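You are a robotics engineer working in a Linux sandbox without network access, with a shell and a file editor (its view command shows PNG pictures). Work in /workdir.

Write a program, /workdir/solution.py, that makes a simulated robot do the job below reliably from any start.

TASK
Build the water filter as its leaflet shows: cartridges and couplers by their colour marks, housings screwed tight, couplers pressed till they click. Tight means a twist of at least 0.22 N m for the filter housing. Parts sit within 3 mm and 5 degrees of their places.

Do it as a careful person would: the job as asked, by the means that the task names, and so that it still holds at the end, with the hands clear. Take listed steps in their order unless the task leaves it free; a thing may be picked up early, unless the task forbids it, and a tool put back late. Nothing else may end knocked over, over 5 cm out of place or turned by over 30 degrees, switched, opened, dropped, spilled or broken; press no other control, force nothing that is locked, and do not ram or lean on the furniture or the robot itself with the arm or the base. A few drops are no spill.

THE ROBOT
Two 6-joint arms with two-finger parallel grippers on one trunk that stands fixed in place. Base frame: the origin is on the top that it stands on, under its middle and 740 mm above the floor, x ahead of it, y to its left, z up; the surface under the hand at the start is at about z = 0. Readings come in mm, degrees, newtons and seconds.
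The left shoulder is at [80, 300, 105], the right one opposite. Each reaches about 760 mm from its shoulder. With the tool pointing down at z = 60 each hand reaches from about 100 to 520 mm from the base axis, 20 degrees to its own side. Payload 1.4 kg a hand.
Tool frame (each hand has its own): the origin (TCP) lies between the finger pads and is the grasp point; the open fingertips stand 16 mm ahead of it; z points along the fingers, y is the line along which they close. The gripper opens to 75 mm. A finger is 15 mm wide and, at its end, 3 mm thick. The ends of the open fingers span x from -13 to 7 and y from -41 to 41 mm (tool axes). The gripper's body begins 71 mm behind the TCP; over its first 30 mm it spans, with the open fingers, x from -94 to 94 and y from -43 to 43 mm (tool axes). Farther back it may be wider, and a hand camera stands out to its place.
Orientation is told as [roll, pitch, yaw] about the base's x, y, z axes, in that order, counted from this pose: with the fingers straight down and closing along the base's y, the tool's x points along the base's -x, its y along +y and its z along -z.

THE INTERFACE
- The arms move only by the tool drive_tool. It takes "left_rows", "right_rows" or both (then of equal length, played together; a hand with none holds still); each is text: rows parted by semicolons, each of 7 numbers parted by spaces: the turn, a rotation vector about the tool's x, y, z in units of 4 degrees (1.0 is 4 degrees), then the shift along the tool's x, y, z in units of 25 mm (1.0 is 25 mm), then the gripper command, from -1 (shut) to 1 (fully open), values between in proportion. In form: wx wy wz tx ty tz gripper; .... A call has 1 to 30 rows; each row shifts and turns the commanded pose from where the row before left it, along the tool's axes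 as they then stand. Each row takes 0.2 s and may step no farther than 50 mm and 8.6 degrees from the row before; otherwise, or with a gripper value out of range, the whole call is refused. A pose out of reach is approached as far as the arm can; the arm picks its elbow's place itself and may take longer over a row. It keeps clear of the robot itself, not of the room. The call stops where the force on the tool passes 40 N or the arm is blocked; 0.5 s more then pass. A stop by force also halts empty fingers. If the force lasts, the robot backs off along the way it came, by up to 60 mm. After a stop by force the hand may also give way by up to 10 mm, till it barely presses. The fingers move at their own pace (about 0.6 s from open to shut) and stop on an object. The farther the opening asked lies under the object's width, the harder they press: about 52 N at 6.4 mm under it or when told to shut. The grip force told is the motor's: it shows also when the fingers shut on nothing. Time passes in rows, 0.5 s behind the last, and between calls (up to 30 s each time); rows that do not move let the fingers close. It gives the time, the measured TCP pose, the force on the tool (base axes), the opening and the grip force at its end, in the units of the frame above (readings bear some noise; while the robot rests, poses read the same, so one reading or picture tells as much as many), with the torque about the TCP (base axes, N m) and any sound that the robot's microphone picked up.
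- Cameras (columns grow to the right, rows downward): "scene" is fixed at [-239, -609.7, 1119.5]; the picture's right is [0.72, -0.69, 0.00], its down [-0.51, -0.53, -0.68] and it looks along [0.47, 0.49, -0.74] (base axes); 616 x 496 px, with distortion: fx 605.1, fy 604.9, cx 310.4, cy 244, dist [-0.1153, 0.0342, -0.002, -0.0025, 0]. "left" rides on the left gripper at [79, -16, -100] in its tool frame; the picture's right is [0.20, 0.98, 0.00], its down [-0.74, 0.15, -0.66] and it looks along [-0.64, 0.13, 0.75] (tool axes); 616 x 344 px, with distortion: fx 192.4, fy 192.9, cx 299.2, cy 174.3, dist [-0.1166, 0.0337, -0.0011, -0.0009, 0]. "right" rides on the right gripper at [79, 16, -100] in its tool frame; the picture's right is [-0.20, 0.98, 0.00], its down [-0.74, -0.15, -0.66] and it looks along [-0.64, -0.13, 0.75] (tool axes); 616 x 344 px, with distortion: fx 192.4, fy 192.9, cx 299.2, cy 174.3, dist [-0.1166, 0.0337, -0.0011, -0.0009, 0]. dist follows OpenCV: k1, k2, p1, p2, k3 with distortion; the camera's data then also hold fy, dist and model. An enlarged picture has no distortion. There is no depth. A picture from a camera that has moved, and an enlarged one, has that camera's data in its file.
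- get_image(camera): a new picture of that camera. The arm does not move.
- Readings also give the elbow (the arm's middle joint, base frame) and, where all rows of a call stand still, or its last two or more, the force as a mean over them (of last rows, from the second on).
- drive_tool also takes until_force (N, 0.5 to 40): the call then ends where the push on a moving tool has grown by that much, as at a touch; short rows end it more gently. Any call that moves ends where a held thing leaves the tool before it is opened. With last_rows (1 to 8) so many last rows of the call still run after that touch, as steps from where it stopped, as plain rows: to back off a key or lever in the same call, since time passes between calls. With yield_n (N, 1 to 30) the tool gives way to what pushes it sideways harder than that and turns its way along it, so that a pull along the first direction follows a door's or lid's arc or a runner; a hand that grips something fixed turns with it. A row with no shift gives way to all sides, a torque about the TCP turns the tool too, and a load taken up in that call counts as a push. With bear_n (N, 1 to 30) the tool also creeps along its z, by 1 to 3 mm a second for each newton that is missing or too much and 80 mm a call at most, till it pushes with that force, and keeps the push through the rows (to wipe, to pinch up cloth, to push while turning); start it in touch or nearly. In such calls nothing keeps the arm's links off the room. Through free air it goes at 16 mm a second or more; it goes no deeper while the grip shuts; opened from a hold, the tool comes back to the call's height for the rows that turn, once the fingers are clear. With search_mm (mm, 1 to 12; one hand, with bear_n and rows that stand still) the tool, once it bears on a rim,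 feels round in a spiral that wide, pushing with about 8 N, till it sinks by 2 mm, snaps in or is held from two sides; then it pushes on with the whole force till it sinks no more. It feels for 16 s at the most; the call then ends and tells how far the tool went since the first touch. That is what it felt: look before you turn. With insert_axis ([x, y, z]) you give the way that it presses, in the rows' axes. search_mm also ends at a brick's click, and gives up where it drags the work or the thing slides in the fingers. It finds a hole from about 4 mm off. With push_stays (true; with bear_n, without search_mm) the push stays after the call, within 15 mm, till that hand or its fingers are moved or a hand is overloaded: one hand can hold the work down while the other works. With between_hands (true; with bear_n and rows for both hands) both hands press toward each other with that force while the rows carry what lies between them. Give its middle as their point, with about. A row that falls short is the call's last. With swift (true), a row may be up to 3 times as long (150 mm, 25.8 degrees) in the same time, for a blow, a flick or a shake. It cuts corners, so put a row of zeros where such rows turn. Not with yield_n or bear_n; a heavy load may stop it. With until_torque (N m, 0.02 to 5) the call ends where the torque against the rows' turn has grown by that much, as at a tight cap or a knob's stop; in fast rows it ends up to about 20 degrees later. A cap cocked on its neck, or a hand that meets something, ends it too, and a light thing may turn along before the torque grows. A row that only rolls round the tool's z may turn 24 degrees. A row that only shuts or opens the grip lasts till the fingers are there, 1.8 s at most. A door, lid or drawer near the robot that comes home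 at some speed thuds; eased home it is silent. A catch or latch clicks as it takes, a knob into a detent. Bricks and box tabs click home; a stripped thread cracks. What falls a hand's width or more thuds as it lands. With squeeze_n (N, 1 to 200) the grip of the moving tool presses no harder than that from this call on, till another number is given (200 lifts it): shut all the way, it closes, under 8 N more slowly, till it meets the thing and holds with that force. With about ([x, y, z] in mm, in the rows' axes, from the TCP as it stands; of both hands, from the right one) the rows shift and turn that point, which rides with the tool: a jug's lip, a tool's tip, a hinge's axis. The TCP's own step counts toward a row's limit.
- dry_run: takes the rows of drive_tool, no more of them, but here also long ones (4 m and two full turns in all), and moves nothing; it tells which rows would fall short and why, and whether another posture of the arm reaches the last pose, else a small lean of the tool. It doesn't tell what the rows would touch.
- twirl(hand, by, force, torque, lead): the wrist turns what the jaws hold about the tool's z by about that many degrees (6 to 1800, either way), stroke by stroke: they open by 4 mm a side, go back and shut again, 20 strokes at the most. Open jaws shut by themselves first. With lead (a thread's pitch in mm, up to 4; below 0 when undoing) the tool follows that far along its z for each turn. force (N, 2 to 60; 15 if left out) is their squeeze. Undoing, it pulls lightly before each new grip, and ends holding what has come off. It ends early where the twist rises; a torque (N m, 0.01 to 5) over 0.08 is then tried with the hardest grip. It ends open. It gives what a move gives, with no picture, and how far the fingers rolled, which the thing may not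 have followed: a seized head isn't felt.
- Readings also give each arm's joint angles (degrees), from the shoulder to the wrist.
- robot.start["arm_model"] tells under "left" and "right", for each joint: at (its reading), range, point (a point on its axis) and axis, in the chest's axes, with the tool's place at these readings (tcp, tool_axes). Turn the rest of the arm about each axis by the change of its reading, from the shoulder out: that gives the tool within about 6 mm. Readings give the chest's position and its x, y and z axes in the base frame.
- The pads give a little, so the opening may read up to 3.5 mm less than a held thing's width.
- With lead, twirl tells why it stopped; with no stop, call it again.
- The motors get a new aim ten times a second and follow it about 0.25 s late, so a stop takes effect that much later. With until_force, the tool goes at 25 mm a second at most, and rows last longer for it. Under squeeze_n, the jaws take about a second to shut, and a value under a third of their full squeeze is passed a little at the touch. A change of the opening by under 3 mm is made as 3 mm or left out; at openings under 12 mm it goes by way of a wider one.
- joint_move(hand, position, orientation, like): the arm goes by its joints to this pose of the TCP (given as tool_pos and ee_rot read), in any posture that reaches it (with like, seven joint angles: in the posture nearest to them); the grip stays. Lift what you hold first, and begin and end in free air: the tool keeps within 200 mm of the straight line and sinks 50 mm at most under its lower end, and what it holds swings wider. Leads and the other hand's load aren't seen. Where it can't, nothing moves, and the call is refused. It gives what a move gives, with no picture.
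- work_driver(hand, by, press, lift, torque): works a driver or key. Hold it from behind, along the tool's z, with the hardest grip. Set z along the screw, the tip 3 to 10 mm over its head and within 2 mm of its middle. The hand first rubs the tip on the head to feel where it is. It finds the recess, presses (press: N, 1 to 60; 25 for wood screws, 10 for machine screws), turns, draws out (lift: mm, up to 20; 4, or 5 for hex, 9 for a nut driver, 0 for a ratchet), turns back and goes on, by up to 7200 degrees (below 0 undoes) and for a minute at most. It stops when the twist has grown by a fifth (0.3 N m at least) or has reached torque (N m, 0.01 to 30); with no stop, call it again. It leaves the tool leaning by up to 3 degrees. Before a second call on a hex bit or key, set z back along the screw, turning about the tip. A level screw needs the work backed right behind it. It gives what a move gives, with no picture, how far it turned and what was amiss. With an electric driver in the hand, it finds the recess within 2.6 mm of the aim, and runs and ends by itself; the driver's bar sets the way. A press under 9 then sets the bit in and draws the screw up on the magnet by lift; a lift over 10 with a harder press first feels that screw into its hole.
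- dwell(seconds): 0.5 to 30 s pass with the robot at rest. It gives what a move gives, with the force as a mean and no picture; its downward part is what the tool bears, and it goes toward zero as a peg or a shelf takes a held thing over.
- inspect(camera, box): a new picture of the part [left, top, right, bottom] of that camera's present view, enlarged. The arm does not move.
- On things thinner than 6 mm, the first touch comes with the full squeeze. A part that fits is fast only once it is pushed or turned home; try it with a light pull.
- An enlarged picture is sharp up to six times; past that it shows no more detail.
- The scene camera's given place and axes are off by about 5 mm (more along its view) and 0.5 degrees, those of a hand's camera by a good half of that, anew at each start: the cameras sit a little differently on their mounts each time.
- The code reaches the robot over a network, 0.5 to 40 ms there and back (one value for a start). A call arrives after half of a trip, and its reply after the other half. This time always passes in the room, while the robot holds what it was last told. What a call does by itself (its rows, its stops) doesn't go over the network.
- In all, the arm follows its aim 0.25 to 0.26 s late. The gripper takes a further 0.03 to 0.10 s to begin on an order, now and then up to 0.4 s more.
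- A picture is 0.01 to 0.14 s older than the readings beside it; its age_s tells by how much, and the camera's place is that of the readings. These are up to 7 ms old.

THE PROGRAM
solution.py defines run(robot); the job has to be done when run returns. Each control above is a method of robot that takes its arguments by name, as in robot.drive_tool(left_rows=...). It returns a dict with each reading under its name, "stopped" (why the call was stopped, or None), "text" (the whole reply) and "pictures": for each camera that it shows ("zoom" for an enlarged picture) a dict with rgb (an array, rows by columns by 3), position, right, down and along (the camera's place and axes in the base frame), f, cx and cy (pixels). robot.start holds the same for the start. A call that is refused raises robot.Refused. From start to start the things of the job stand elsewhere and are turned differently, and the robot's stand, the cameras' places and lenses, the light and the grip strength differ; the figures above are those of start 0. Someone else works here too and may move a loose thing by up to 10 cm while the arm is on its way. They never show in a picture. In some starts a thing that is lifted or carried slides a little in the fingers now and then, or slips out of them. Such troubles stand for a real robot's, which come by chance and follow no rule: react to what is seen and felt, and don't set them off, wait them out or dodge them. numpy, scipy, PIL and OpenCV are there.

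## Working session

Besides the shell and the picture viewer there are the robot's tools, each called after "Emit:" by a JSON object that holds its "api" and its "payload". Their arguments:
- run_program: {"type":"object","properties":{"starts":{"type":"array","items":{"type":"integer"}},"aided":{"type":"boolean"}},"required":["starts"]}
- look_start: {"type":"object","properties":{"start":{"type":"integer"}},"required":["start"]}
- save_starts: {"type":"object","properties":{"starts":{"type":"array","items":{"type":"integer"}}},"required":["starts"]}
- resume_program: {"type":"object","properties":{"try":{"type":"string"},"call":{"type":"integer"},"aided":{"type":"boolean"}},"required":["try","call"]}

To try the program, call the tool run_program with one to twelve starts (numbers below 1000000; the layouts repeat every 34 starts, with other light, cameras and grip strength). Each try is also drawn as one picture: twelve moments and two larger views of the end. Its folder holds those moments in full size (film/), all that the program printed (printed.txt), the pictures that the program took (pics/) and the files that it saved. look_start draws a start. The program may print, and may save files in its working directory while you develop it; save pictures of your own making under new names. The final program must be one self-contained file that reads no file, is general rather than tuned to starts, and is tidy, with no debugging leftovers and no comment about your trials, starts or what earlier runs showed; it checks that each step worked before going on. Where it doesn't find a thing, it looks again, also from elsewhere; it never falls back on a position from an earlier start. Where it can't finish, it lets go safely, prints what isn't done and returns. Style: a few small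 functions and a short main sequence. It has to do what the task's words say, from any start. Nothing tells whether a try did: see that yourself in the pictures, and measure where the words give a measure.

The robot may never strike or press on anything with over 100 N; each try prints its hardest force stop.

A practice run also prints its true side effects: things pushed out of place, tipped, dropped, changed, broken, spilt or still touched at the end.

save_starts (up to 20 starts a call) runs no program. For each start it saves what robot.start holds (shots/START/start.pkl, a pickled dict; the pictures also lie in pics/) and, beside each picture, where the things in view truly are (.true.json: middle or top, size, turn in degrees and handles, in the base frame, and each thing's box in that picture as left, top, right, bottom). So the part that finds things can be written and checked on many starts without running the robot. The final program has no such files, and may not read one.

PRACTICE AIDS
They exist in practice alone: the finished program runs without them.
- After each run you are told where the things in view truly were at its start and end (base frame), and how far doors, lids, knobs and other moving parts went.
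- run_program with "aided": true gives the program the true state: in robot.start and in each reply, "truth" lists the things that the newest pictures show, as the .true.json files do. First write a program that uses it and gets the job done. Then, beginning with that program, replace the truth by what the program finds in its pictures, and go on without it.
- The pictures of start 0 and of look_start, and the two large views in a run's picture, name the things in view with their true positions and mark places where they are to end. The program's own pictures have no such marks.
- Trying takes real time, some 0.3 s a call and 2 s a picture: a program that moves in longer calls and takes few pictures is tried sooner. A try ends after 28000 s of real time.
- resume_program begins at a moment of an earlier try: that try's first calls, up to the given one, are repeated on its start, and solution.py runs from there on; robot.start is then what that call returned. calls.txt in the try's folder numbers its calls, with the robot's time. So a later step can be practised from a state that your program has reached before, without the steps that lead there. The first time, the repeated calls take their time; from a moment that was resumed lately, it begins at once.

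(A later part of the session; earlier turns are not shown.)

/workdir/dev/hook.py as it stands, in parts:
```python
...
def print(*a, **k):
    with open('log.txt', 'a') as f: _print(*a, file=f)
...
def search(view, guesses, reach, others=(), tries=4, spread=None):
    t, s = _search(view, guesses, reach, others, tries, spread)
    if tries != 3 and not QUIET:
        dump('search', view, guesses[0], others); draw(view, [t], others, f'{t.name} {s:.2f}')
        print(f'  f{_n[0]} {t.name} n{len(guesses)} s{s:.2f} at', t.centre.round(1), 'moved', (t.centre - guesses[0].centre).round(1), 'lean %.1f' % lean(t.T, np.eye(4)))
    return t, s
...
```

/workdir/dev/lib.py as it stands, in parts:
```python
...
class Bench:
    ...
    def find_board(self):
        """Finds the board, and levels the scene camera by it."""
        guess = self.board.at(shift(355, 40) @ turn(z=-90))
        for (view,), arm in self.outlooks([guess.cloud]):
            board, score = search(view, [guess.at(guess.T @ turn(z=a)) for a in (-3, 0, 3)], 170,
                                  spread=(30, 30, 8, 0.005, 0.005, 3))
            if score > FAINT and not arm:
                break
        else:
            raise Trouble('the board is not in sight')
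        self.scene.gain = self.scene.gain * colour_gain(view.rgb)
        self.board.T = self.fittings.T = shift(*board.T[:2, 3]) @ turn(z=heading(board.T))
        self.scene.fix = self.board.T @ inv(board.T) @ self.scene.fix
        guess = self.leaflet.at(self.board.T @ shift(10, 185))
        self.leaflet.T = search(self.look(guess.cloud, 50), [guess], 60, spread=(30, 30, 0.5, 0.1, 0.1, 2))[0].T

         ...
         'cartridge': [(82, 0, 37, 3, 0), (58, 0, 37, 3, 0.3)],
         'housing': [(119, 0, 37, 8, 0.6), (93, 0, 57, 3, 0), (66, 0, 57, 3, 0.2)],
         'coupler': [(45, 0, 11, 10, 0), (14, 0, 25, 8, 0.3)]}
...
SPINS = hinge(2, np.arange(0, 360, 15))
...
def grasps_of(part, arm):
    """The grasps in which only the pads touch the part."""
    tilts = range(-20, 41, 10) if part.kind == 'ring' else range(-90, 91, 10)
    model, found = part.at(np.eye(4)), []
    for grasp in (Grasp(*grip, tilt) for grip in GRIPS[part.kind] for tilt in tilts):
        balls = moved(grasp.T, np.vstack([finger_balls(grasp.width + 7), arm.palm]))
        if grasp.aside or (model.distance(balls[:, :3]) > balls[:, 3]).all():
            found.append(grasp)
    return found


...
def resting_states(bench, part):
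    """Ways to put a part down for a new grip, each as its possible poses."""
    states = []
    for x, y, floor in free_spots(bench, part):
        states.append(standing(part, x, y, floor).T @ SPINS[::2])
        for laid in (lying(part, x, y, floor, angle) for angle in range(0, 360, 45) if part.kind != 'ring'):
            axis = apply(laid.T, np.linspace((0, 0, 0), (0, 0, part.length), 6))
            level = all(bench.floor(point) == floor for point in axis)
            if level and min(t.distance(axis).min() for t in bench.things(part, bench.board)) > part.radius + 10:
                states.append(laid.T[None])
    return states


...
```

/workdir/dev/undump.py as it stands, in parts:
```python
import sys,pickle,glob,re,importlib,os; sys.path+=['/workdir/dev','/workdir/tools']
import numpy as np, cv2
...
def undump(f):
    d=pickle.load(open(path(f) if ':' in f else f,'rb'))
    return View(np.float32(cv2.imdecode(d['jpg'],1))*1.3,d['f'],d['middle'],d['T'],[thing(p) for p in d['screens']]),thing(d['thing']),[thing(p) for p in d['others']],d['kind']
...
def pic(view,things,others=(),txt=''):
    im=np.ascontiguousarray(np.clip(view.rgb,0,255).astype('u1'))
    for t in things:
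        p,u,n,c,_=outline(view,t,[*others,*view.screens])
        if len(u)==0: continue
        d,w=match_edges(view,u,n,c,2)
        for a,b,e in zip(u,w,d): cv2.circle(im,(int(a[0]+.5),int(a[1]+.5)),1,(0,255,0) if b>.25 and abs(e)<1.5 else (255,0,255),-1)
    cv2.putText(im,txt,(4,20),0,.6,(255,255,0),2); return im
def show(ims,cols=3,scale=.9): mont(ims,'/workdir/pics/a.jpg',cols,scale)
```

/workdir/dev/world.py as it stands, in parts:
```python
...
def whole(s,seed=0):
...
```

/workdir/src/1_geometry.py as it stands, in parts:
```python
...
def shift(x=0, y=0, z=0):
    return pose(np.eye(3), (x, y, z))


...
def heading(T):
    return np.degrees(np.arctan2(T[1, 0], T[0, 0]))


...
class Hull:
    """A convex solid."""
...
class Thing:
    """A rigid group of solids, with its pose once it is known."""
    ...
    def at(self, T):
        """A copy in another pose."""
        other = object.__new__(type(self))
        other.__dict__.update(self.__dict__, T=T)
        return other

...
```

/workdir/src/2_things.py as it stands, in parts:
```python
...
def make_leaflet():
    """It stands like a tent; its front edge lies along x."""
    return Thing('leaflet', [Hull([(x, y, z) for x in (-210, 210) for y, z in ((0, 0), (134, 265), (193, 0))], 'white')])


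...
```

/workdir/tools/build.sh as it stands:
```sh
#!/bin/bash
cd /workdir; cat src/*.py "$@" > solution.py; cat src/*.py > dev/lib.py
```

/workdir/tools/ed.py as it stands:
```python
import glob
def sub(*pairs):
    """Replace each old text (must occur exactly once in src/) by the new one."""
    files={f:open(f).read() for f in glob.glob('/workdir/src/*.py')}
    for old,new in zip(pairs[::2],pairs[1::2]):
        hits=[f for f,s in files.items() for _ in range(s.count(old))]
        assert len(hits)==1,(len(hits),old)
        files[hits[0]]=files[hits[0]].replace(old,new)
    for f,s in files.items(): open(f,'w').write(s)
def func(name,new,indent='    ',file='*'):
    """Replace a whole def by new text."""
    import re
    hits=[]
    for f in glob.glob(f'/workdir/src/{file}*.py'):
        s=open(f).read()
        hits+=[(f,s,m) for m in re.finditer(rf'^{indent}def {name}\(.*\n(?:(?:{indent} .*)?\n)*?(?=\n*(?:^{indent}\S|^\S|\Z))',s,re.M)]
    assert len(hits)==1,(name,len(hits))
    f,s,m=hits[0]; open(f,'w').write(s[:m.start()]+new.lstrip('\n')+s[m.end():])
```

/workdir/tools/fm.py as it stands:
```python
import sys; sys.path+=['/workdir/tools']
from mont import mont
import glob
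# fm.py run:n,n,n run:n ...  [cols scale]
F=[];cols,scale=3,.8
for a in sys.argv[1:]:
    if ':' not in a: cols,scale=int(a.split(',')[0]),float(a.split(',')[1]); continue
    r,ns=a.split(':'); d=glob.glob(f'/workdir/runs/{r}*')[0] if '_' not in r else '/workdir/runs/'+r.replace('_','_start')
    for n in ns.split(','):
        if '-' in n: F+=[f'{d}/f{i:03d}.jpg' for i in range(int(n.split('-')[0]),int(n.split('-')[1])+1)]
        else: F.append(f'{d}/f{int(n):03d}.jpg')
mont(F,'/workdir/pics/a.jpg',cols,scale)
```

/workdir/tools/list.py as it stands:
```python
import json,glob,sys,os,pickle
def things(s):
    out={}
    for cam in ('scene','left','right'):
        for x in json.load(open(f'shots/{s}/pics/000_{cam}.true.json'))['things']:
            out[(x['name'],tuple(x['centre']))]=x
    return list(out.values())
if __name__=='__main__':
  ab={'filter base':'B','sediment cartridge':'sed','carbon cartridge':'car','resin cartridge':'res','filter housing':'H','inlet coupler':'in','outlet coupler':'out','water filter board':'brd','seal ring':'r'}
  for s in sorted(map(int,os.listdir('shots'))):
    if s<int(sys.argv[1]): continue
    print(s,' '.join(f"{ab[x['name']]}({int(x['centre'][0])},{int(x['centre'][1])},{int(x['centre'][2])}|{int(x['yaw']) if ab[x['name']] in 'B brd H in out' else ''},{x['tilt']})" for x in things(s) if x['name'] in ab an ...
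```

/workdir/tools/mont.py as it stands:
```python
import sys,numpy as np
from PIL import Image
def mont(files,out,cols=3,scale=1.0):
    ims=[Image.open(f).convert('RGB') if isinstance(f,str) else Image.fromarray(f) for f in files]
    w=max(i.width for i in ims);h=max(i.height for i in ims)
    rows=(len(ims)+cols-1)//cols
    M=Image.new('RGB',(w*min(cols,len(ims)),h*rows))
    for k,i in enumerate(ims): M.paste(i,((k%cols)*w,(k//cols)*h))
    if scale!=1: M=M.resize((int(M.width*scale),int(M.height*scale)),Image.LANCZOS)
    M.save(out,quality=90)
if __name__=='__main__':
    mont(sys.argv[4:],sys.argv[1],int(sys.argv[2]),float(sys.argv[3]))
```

```bash
sleep 10; cat /tmp/w1.txt | cut -c1-230; cd /workdir; python tools/fm.py 043_0:2 043_3:2 043_6:2 3,0.9
```

```text
4 blue coupler at [ 176. -221.   12.] axis [-0.78 -0.62  0.  ] seat [385.  96.  46.] leaflet x 553.0
   left reach: 46/-90 46/80 44/90 15/-90 16/70 14/80 13/90 | pick:  | put: 48/-80 49/-70 51/-60 52/-50 53/-40 54/-30 55/-20 55/-10 54/20 53/30 52/40 51/50 
   right reach: 46/-90 48/-80 49/-70 51/-60 52/-50 53/-40 54/-30 55/0 55/10 54/20 53/30 52/40 51 | pick:  | put: 49/-70 51/-60 52/-50 53/-40 52/40 51/50 49/60 47/70 19/-60 20/-50 21/-40 21/-30 
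7 black cartridge at [607. 297.  18.] axis [-0.71 -0.71  0.  ] seat [404.  10.  40.] leaflet x 553.0
   left reach: 83/-90 84/-80 84/-70 84/-60 85/-50 85/-40 85/-30 85/-20 85/-10 85/0 59/-90 60/-8 | pick:  | put: 84/-70 84/-60 85/-50 85/-40 85/-30 85/-20 84/20 84/30 84/40 83/50 83/60 82/70 82
   right reach:  | pick:  | put: 84/-70 84/-60 85/-50 85/-40 85/-30 84/20 84/30 84/40 83/50 83/60 82/70 82/80 81/
9 red coupler at [181. 248.  12.] axis [-1.    0.09  0.  ] seat [363. -96.  46.] leaflet x 553.0
   left reach: 46/-90 48/-80 49/-70 51/-60 52/-50 53/-40 54/-30 55/0 55/10 54/20 53/30 52/40 51 | pick: 46/-90 48/-80 | put: 49/-70 51/-60 52/-50 53/-40 54/-30 51/50 49/60 47/70 19/-60 20/-50 21/-40 21/-30
   right reach: 46/-90 48/-80 49/-70 51/-60 52/-50 53/-40 54/-30 52/40 51/50 49/60 47/70 46/80 4 | pick:  | put: 49/-70 51/-60 52/-50 53/-40 54/-30 55/-20 55/-10 54/20 53/30 52/40 51/50 49/60 4
16 blue coupler at [ 208. -249.   21.] axis [-0.72 -0.69  0.  ] seat [391.  55.  46.] leaflet x 553.0
   left reach: 44/90 15/-90 14/80 13/90 | pick:  | put: 49/-70 51/-60 52/-50 53/-40 54/-30 55/-20 54/20 53/30 52/40 51/50 49/60 47/70 19
   right reach: 46/-90 48/-80 49/-70 51/-60 52/-50 53/-40 54/-30 55/-20 55/0 55/10 54/20 53/30 5 | pick: 46/-90 15/-90 | put: 48/-80 49/-70 51/-60 52/-50 53/-40 54/-30 52/40 51/50 49/60 47/70 19/-60 20/-50 
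20 red coupler at [230. 255.  22.] axis [-0.84  0.54  0.  ] seat [404. -38.  46.] leaflet x 553.0
   left reach: 46/-90 48/-80 49/-70 51/-60 52/-50 53/-40 54/-30 55/-20 55/0 55/10 54/20 53/30 5 | pick: 46/-90 15/-90 16/-80 | put: 49/-70 51/-60 52/-50 53/-40 54/-30 55/-20 52/40 51/50 49/60 47/70 19/-60 20/-50 
   right reach: 46/-90 48/-80 49/-70 46/80 44/90 15/-90 16/-80 18/-70 19/-60 14/80 13/90 | pick:  | put: 49/-70 51/-60 52/-50 53/-40 54/-30 55/-20 54/20 53/30 52/40 51/50 49/60 47/70 19
```

View /workdir/pics/a.jpg

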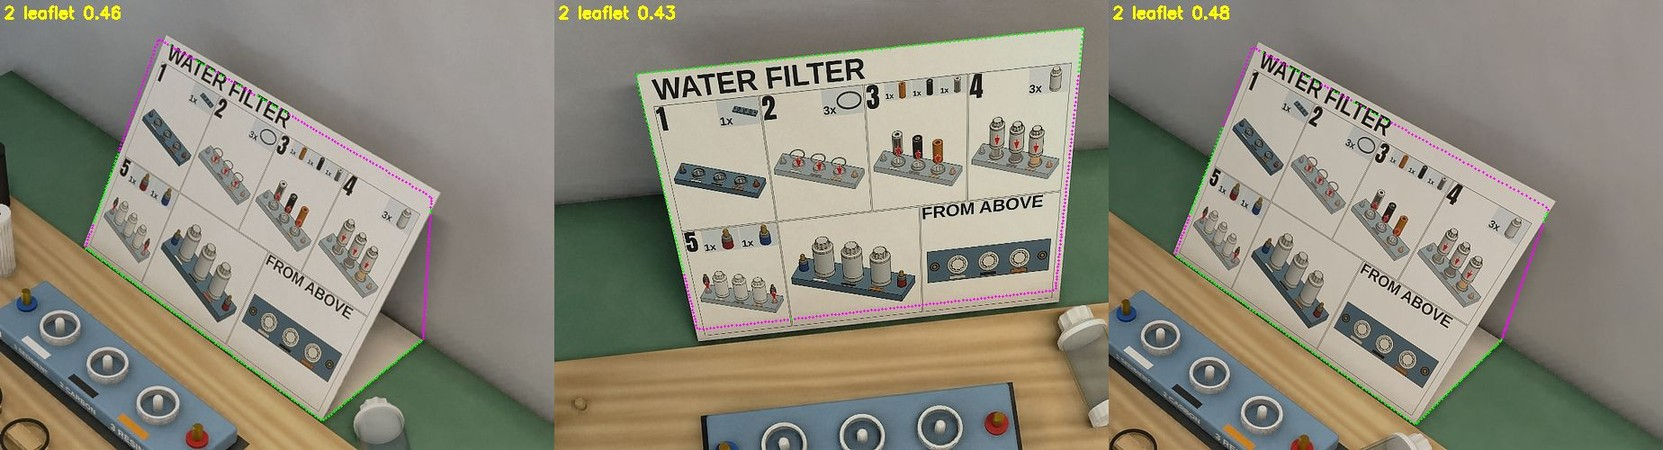

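```bash
cd /workdir && python - <<'E'
import sys; sys.path+=['/workdir/tools']
from ed import *
sub("                states.append(laid.T[None])\n","                states.append(laid.T @ SPINS[::12])\n",
"    tilts = range(-20, 41, 10) if part.kind == 'ring' else range(-90, 91, 10)\n",
"    tilts = range(-20, 41, 10) if part.kind == 'ring' else [-140, -120, -105, *range(-90, 91, 10), 105, 120, 140]\n",
"(93, 0, 57, 3, 0), (66, 0, 57, 3, 0.2)]","(93, 0, 57, 3, 0), (66, 0, 57, 3, 0.2), (30, 0, 57, 3, 3)]")
E
tools/build.sh dev/hook.py; grep -h -A12 leaflet shots/0/pics/000_scene.true.json | tr -d ' \n' | cut -c1-200; cd dev; python - <<'E'
from undump import *
D=[undump(f'043_{s}:2') for s in (0,1,2,3,5,6)]
def mk(p): return Thing('leaflet',[Hull([(x,y,z) for x in (-p[0],p[0]) for y,z in ((0,0),(p[1],p[2]),(p[3],0))],'white')])
def sc(p): return [search(v,[mk(p).at(t.T)],50,spread=(30,30,.5,.1,.1,2)) for v,t,o,_ in D]
best=None
for ty in (120,134,150,165,180,193):
    for tz in (250,265,280):
        r=sc((210,ty,tz,193)); m=np.mean([s for _,s in r]); print(ty,tz,round(m,2),end=' | ')
        if best is None or m>best[0]: best=m,np.array([210.,ty,tz,193])
m,p=best
for step in (6,3,1.5):
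    for i in range(4):
        for s in (step,-step):
            q=p.copy(); q[i]+=s; c=np.mean([s for _,s in sc(q)])
            if c>m: m,p=c,q; break
print(m,p); r=sc(p); print([(t.T[:2,3].round(),round(heading(t.T)),round(s,2)) for t,s in r]); show([pic(D[i][0],[r[i][0]]) for i in (0,3,4)])
E
```

```text
{"time_s":0.0,"things":[{"name":"filterbase","centre":[404.0,110.0,38.0],"size":[336.0,96.0,54.0],"yaw":-90.0,"tilt":0,"foot_top_z":[11.0,65.0],"box":[236,205,360,308]},{"name":"sealring","centre":[27
120 250 0.53 | 120 265 0.45 | 120 280 0.48 | 134 250 0.51 | 134 265 0.46 | 134 280 0.59 | 150 250 0.41 | 150 265 0.73 | 150 280 0.48 | 165 250 0.59 | 165 265 0.46 | 165 280 0.46 | 180 250 0.48 | 180 265 0.44 | 180 280 0.44 | 193 250 0.43 | 193 265 0.43 | 193 280 0.43 | 0.7827666434149642 [210.  145.5 263.5 190. ]
[(array([556., 110.]), -90, np.float64(0.78)), (array([557., -37.]), -90, np.float64(0.71)), (array([559., 138.]), -89, np.float64(0.77)), (array([546., -23.]), -90, np.float64(0.9)), (array([563.,   1.]), -91, np.float64(0.77)), (array([506.,  55.]), -90, np.float64(0.77))]
```

View /workdir/pics/a.jpg

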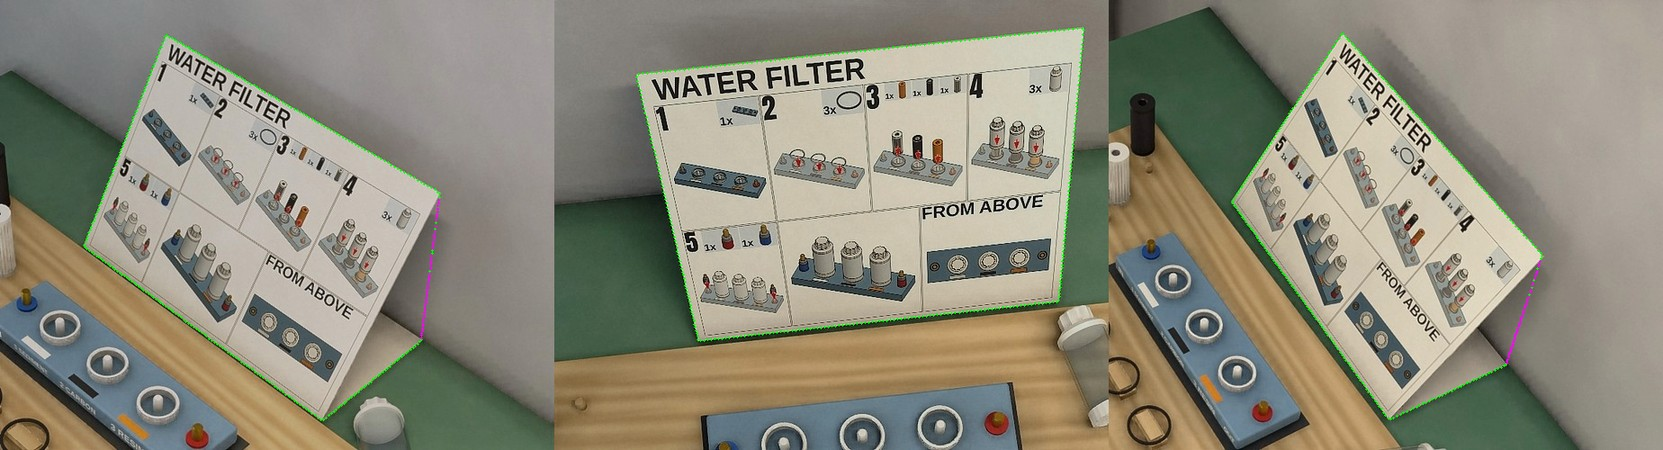

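```bash
cd /workdir && python - <<'E'
import sys; sys.path+=['/workdir/tools']
from ed import *
sub("((0, 0), (134, 265), (193, 0))","((0, 0), (145.5, 263.5), (190, 0))","self.board.T @ shift(10, 185))","self.board.T @ shift(0, 176))")
E
tools/build.sh dev/hook.py; cd dev; (python why.py 4 7 9 16 20 > /tmp/w1.txt; echo done >> /tmp/w1.txt) & python why.py 21 26 29 31 33 | cut -c1-230; wait; cut -c1-230 /tmp/w1.txt
```

```text
done
```

```bash
cd /workdir && python -c "import solution" && cp dev/lib.py dev/lib0.py && cd dev && (LIB=lib0 nohup nice -n 19 python -c "
from world import *
for seed in (1,2):
    for s in range(34):
        if s!=10: whole(s,seed)
" > /tmp/plan12.txt 2>&1 &)
```

```text
(no output)
```

Emit:
{"api": "run_program", "payload": {"starts": [0,1,2,3,5,6]}}

```text
start 0: the program ran to its end; ended at 1648 s after 950 calls; force stops 0; side effects: none; picture: runs/044_start0/film.png
truly, at the start (base frame, mm): filter base middle [404.0, 110.0, 38.0], turned -90.0 degrees; seal ring middle [274.0, 195.0, 23.0], turned -90.0 degrees; sediment cartridge middle [443.0, 359.0, 57.0], turned -32.0 degrees; seal ring middle [274.0, 110.0, 23.0], turned -90.0 degrees; carbon cartridge middle [521.0, 465.0, 57.0], turned 94.0 degrees; seal ring middle [274.0, 25.0, 23.0], turned -90.0 degrees; resin cartridge middle [248.0, 354.0, 57.0], turned 28.0 degrees; filter housing middle [555.0, -185.0, 35.0], turned 71.0 degrees; filter housing middle [406.0, -246.0, 38.0], turned 65.0 degrees; filter housing middle [319.0, -135.0, 74.0], turned -90.0 degrees; inlet coupler middle [246.0, -72.0, 22.0], turned 65.0 degrees; outlet coupler middle [241.0, 289.0, 22.0], turned 88.0 degrees; water filter board middle [379.0, 110.0, 12.0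], turned -90.0 degrees; water filter leaflet middle [649.0, 110.0, 133.0], turned -90.0 degrees; new impeller middle [239.0, -670.0, 13.0], turned -90.0 degrees
truly, at the end (base frame, mm): filter base middle [404.0, 110.0, 38.0], turned -90.0 degrees; seal ring middle [405.0, 24.0, 43.0], turned 60.0 degrees; sediment cartridge middle [404.0, 194.0, 89.0], turned -62.0 degrees; seal ring middle [404.0, 109.0, 42.0], turned 61.0 degrees; carbon cartridge middle [405.0, 110.0, 89.0], turned 45.0 degrees; seal ring middle [405.0, 195.0, 43.0], turned 70.0 degrees; resin cartridge middle [404.0, 24.0, 89.0], turned -96.0 degrees; filter housing middle [555.0, -185.0, 35.0], turned 72.0 degrees; filter housing middle [162.0, 28.0, 29.0], turned -180.0 degrees; filter housing middle [404.0, 110.0, 108.0], turned -82.0 degrees; inlet coupler middle [248.0, -68.0, 21.0], turned 64.0 degrees; outlet coupler middle [241.0, 294.0, 21.0], turned 93.0 degrees

start 1: the program ran to its end; ended at 1943 s after 1096 calls; force stops 0; side effects: none; picture: runs/044_start1/film.png
truly, at the start (base frame, mm): filter base middle [419.0, 5.0, 38.0], turned 89.0 degrees; seal ring middle [265.0, 59.0, 23.0], turned -90.0 degrees; sediment cartridge middle [346.0, 308.0, 57.0], turned -20.0 degrees; seal ring middle [265.0, -26.0, 23.0], turned -90.0 degrees; carbon cartridge middle [435.0, 363.0, 57.0], turned -168.0 degrees; seal ring middle [265.0, -111.0, 23.0], turned -90.0 degrees; resin cartridge middle [309.0, 218.0, 57.0], turned -54.0 degrees; filter housing middle [481.0, -270.0, 74.0], turned -90.0 degrees; filter housing middle [449.0, -357.0, 38.0], turned -174.0 degrees; filter housing middle [295.0, -312.0, 38.0], turned 107.0 degrees; outlet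 coupler middle [242.0, 175.0, 22.0], turned -35.0 degrees; water filter board middle [370.0, -25.0, 12.0], turned -90.0 degrees; water filter leaflet middle [649.0, -40.0, 133.0], turned -90.0 degrees
truly, at the end (base frame, mm): filter base middle [419.0, 4.0, 38.0], turned 89.0 degrees; seal ring middle [420.0, 90.0, 42.0], turned 76.0 degrees; sediment cartridge middle [416.0, -81.0, 89.0], turned -85.0 degrees; seal ring middle [417.0, -80.0, 42.0], turned 104.0 degrees; carbon cartridge middle [418.0, 4.0, 89.0], turned 171.0 degrees; seal ring middle [419.0, 4.0, 42.0], turned 100.0 degrees; resin cartridge middle [420.0, 89.0, 89.0], turned -39.0 degrees; filter housing middle [419.0, 4.0, 108.0], turned -25.0 degrees; filter housing middle [417.0, -81.0, 108.0], turned 167.0 degrees; filter housing middle [421.0, 89.0, 108.0], turned -116.0 degrees; inlet coupler middle [415.0, -144.0, 72.0], turned -74.0 degrees; outlet coupler middle [422.0, 152.0, 72.0], turned 138.0 degrees

start 2: the program ran to its end; ended at 1866 s after 1092 calls; force stops 0; side effects: none; picture: runs/044_start2/film.png
truly, at the start (base frame, mm): filter base middle [404.0, 110.0, 38.0], turned -90.0 degrees; seal ring middle [274.0, 195.0, 23.0], turned -90.0 degrees; sediment cartridge middle [347.0, 357.0, 57.0], turned -16.0 degrees; seal ring middle [274.0, 110.0, 23.0], turned -90.0 degrees; carbon cartridge middle [423.0, 432.0, 57.0], turned 21.0 degrees; seal ring middle [274.0, 25.0, 23.0], turned -90.0 degrees; resin cartridge middle [223.0, 386.0, 57.0], turned 98.0 degrees; filter housing middle [486.0, -152.0, 38.0], turned 36.0 degrees; filter housing middle [406.0, -260.0, 38.0], turned 64.0 degrees; filter housing middle [317.0, -156.0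, 38.0], turned 100.0 degrees; inlet coupler middle [223.0, -46.0, 21.0], turned -64.0 degrees; outlet coupler middle [191.0, 259.0, 14.0], turned -131.0 degrees; water filter board middle [379.0, 110.0, 12.0], turned -90.0 degrees; water filter leaflet middle [652.0, 123.0, 133.0], turned -90.0 degrees; new impeller middle [239.0, -670.0, 13.0], turned -90.0 degrees
truly, at the end (base frame, mm): filter base middle [404.0, 110.0, 38.0], turned -90.0 degrees; seal ring middle [404.0, 109.0, 42.0], turned -121.0 degrees; sediment cartridge middle [405.0, 194.0, 89.0], turned -45.0 degrees; seal ring middle [404.0, 195.0, 42.0], turned -102.0 degrees; carbon cartridge middle [404.0, 110.0, 89.0], turned -23.0 degrees; seal ring middle [404.0, 24.0, 42.0], turned -133.0 degrees; resin cartridge middle [405.0, 24.0, 89.0], turned -39.0 degrees; filter housing middle [404.0, 195.0, 108.0], turned -71.0 degrees; filter housing middle [404.0, 110.0, 108.0], turned -170.0 degrees; filter housing middle [404.0, 25.0, 108.0], turned -149.0 degrees; inlet coupler middle [404.0, 258.0, 72.0], turned 176.0 degrees; outlet coupler middle [404.0, -38.0, 72.0], turned 175.0 degrees

start 3: the program ran to its end; ended at 1871 s after 1095 calls; force stops 0; side effects: none; picture: runs/044_start3/film.png
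truly, at the start (base frame, mm): filter base middle [404.0, 10.0, 38.0], turned -90.0 degrees; seal ring middle [274.0, 95.0, 23.0], turned -90.0 degrees; sediment cartridge middle [359.0, 323.0, 57.0], turned -74.0 degrees; seal ring middle [274.0, 10.0, 23.0], turned -90.0 degrees; carbon cartridge middle [469.0, 375.0, 57.0], turned 55.0 degrees; seal ring middle [274.0, -75.0, 23.0], turned -90.0 degrees; resin cartridge middle [177.0, 208.0, 48.0], turned -174.0 degrees; filter housing middle [462.0, -257.0, 38.0], turned 85.0 degrees; filter housing middle [372.0, -357.0, 38.0], turned 68.0 degrees; filter housing middle [292.0, -197.0, 38.0], turned -14.0 degrees; inlet coupler middle [194.0, -185.0, 14.0], turned -113.0 degrees; outlet coupler middle [192.0, 143.0, 14.0], turned 170.0 degrees; water filter board middle [379.0, 10.0, 12.0], turned -90.0 degrees; water filter leaflet middle [651.0, -26.0, 133.0], turned -90.0 degrees
truly, at the end (base frame, mm): filter base middle [404.0, 10.0, 38.0], turned -90.0 degrees; sediment cartridge middle [404.0, 95.0, 89.0], turned -98.0 degrees; carbon cartridge middle [405.0, 10.0, 89.0], turned 23.0 degrees; seal ring middle [406.0, -75.0, 42.0], turned 120.0 degrees; resin cartridge middle [405.0, -76.0, 89.0], turned 156.0 degrees; filter housing middle [404.0, -75.0, 108.0], turned 100.0 degrees; filter housing middle [404.0, 95.0, 108.0], turned -124.0 degrees; filter housing middle [404.0, 10.0, 108.0], turned 154.0 degrees; inlet coupler middle [404.0, 158.0, 72.0], turned -162.0 degrees; outlet coupler middle [404.0, -138.0, 72.0], turned 166.0 degrees

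start 5: the program ran to its end; ended at 2143 s after 1238 calls; force stops 0; side effects: none; picture: runs/044_start5/film.png
truly, at the start (base frame, mm): filter base middle [394.0, 0.0, 38.0], turned -89.0 degrees; seal ring middle [263.0, 83.0, 23.0], turned -89.0 degrees; sediment cartridge middle [409.0, 289.0, 57.0], turned 151.0 degrees; seal ring middle [264.0, -2.0, 23.0], turned -89.0 degrees; carbon cartridge middle [488.0, 360.0, 57.0], turned -172.0 degrees; seal ring middle [266.0, -87.0, 23.0], turned -89.0 degrees; resin cartridge middle [254.0, 229.0, 57.0], turned -3.0 degrees; filter housing middle [507.0, -294.0, 37.0], turned 71.0 degrees; filter housing middle [398.0, -354.0, 38.0], turned 112.0 degrees; filter housing middle [298.0, -298.0, 38.0], turned -31.0 degrees; inlet coupler middle [167.0, -200.0, 12.0], turned 153.0 degrees; outlet coupler middle [220.0, 134.0, 21.0], turned -106.0 degrees; water filter board middle [369.0, 0.0, 12.0], turned -89.0 degrees; water filter leaflet middle [651.0, -8.0, 133.0], turned -91.0 degrees
truly, at the end (base frame, mm): filter base middle [394.0, 0.0, 38.0], turned -89.0 degrees; sediment cartridge middle [392.0, 84.0, 89.0], turned 122.0 degrees; carbon cartridge middle [394.0, -1.0, 89.0], turned 128.0 degrees; seal ring middle [396.0, -85.0, 42.0], turned -48.0 degrees; resin cartridge middle [395.0, -86.0, 89.0], turned -1.0 degrees; filter housing middle [395.0, -85.0, 108.0], turned -135.0 degrees; filter housing middle [392.0, 85.0, 108.0], turned -144.0 degrees; filter housing middle [394.0, 0.0, 108.0], turned -119.0 degrees; inlet coupler middle [391.0, 148.0, 72.0], turned -82.0 degrees; outlet coupler middle [397.0, -148.0, 72.0], turned -114.0 degrees

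start 6: the program ran to its end; ended at 2144 s after 1202 calls; force stops 0; side effects: none; picture: runs/044_start6/film.png
truly, at the start (base frame, mm): filter base middle [354.0, 60.0, 38.0], turned -90.0 degrees; seal ring middle [224.0, 145.0, 23.0], turned -90.0 degrees; sediment cartridge middle [343.0, 345.0, 57.0], turned -138.0 degrees; seal ring middle [224.0, 60.0, 23.0], turned -90.0 degrees; carbon cartridge middle [427.0, 393.0, 57.0], turned -147.0 degrees; seal ring middle [224.0, -25.0, 23.0], turned -90.0 degrees; resin cartridge middle [236.0, 288.0, 57.0], turned 75.0 degrees; filter housing middle [398.0, -165.0, 38.0], turned 72.0 degrees; filter housing middle [345.0, -325.0, 37.0], turned 8.0 degrees; filter housing middle [237.0, -239.0, 38.0], turned -147.0 degrees; inlet coupler middle [215.0, -150.0, 21.0], turned 45.0 degrees; outlet coupler middle [141.0, 267.0, 14.0], turned 125.0 degrees; water filter board middle [329.0, 60.0, 12.0], turned -90.0 degrees; water filter leaflet middle [599.0, 60.0, 133.0], turned -90.0 degrees
truly, at the end (base frame, mm): filter base middle [354.0, 60.0, 38.0], turned -90.0 degrees; seal ring middle [355.0, 144.0, 42.0], turned 54.0 degrees; sediment cartridge middle [354.0, 145.0, 89.0], turned -168.0 degrees; carbon cartridge middle [353.0, 59.0, 89.0], turned 156.0 degrees; seal ring middle [355.0, -26.0, 42.0], turned 60.0 degrees; resin cartridge middle [353.0, -25.0, 89.0], turned -15.0 degrees; filter housing middle [354.0, -25.0, 108.0], turned -120.0 degrees; filter housing middle [354.0, 145.0, 108.0], turned 172.0 degrees; filter housing middle [354.0, 60.0, 108.0], turned 156.0 degrees; inlet coupler middle [354.0, 208.0, 72.0], turned 128.0 degrees; outlet coupler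 middle [354.0, -88.0, 72.0], turned 18.0 degrees
```

```bash
cd /workdir; ls runs | tail -12; grep -cE 'FAIL|NOFIX' /tmp/plan12.txt; wc -l /tmp/plan12.txt; wc -l src/*.py
```

```text
043_start0
043_start1
043_start2
043_start3
043_start5
043_start6
044_start0
044_start1
044_start2
044_start3
044_start5
044_start6
3
66 /tmp/plan12.txt
  236 src/1_geometry.py
   83 src/2_things.py
  211 src/3_vision.py
  331 src/4_arm.py
  292 src/5_bench.py
  162 src/6_plan.py
  219 src/7_moves.py
  100 src/8_job.py
 1634 total
```

```bash
cd /workdir; grep -E '^\[|TROUBLE|Stopped|  !' runs/044_start0/log.txt | grep -v free_hand | cut -c1-220 | head -150
```

```text
[6s cpu1] look_round 
[37s cpu1] find_base 
[37s cpu2] survey ['white cartridge', 'black cartridge', 'orange cartridge', 'white housing', 'white housing', 'white housing', 'blue coupler', 'red coupler']
[37s cpu35] calibrate left
[147s cpu39] find_base 
[163s cpu40] calibrate right
[245s] TROUBLE in calibrate: Trouble the right arm could not be calibrated < calibrate < calibrate
[264s cpu46] find_base 
[264s cpu47] calibrate right
[355s cpu52] find_base 
[373s cpu53] install black ring x=0 setbacks=0 state s01 at 373.4
[373s cpu57] carry black ring at [276. 110.  22.] up=True left h14 tilt 0 cost 7.4 seat
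[439s cpu59] install black ring x=-85 setbacks=0 state s02 at 439.0
[439s cpu62] carry black ring at [275.  25.  22.] up=True left h14 tilt 0 cost 7.1 seat
[507s cpu64] install black ring x=85 setbacks=0 state s03 at 507.3
[507s cpu66] carry black ring at [276. 195.  22.] up=True left h14 tilt 0 cost 7.4 seat
[570s cpu68] install black cartridge x=0 setbacks=0 state s04 at 569.9
[570s cpu69] carry black cartridge at [525. 465.  56.] up=True left h60 tilt 30 cost 0.9 seat
[642s cpu71] install white cartridge x=-85 setbacks=0 state s05 at 641.5
[642s cpu72] carry white cartridge at [446. 359.  56.] up=True left h84 tilt 20 cost 0.6 seat
[694s cpu74] install orange cartridge x=85 setbacks=0 state s06 at 694.1
[694s cpu75] carry orange cartridge at [251. 354.  56.] up=True left h60 tilt 30 cost 1.0 seat
[749s cpu77] install white housing x=0 setbacks=0 state s07 at 748.9
[749s cpu80] carry white housing at [ 319. -135.   73.] up=True left h68 tilt 30 cost 1.3 seat
[835s cpu84] screw 
   ! left 975.3 aim-q [-20.2   11.33 -13.51  19.04 -63.47 -67.83] F [-1.2, 5.8, -3.8] stopped in row 6 (left hand): the torque grew by the amount asked; the commanded pose is now the measured one
[987s cpu85] install white housing x=-85 setbacks=0 state s08 at 987.1
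[987s cpu88] carry white housing at [ 419. -197.   38.] up=False right h91 tilt 120 cost 5.7 -> table [ 260. -264.   38.] up=False
[1055s cpu90] carry white housing at [ 258. -202.   38.] up=False left h95 tilt -70 cost 2.6 seat
[1127s] TROUBLE in carry: Trouble the base is no longer in its place < see_base < see_base < align < slip_on < carry
[1173s cpu92] find_base 
[1173s cpu93] install white housing x=-85 setbacks=1 state s09 at 1173.4
[1173s cpu95] carry white housing at [168.  28.  29.] up=False left h95 tilt -80 cost 3.1 seat
[1220s] TROUBLE in carry: Trouble the base is no longer in its place < see_base < see_base < align < slip_on < carry
[1267s cpu97] find_base 
[1267s cpu98] install white housing x=-85 setbacks=2 state s10 at 1266.7
[1267s cpu100] carry white housing at [172.  31.  29.] up=False left h95 tilt -80 cost 3.6 seat
[1314s] TROUBLE in carry: Trouble the base is no longer in its place < see_base < see_base < align < slip_on < carry
[1361s cpu103] find_base 
[1361s cpu104] install white housing x=-85 setbacks=3 state s11 at 1360.9
[1361s cpu106] carry white housing at [164.  28.  29.] up=False left h95 tilt -70 cost 4.4 seat
[1410s] TROUBLE in carry: Trouble the base is no longer in its place < see_base < see_base < align < slip_on < carry
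[1456s cpu108] find_base 
[1456s cpu109] install white housing x=-85 setbacks=4 state s12 at 1456.5
[1456s cpu111] carry white housing at [166.  27.  29.] up=False left h95 tilt -70 cost 5.6 seat
[1506s] TROUBLE in carry: Trouble the base is no longer in its place < see_base < see_base < align < slip_on < carry
[1552s cpu113] find_base 
[1552s cpu115] install white housing x=-85 setbacks=5 state s13 at 1552.4
[1552s cpu118] carry white housing at [168.  29.  29.] up=False left h95 tilt -70 cost 7.6 seat
[1602s] TROUBLE in carry: Trouble the base is no longer in its place < see_base < see_base < align < slip_on < carry
Stopped: the base is no longer in its place. Not done: white housing, white housing, blue coupler, red coupler
[1648s cpu120] END [[0.8, 16.4, 0.0], [19.8, 0.0, 0.0], [0.4, 0.0, 23.0]]
```

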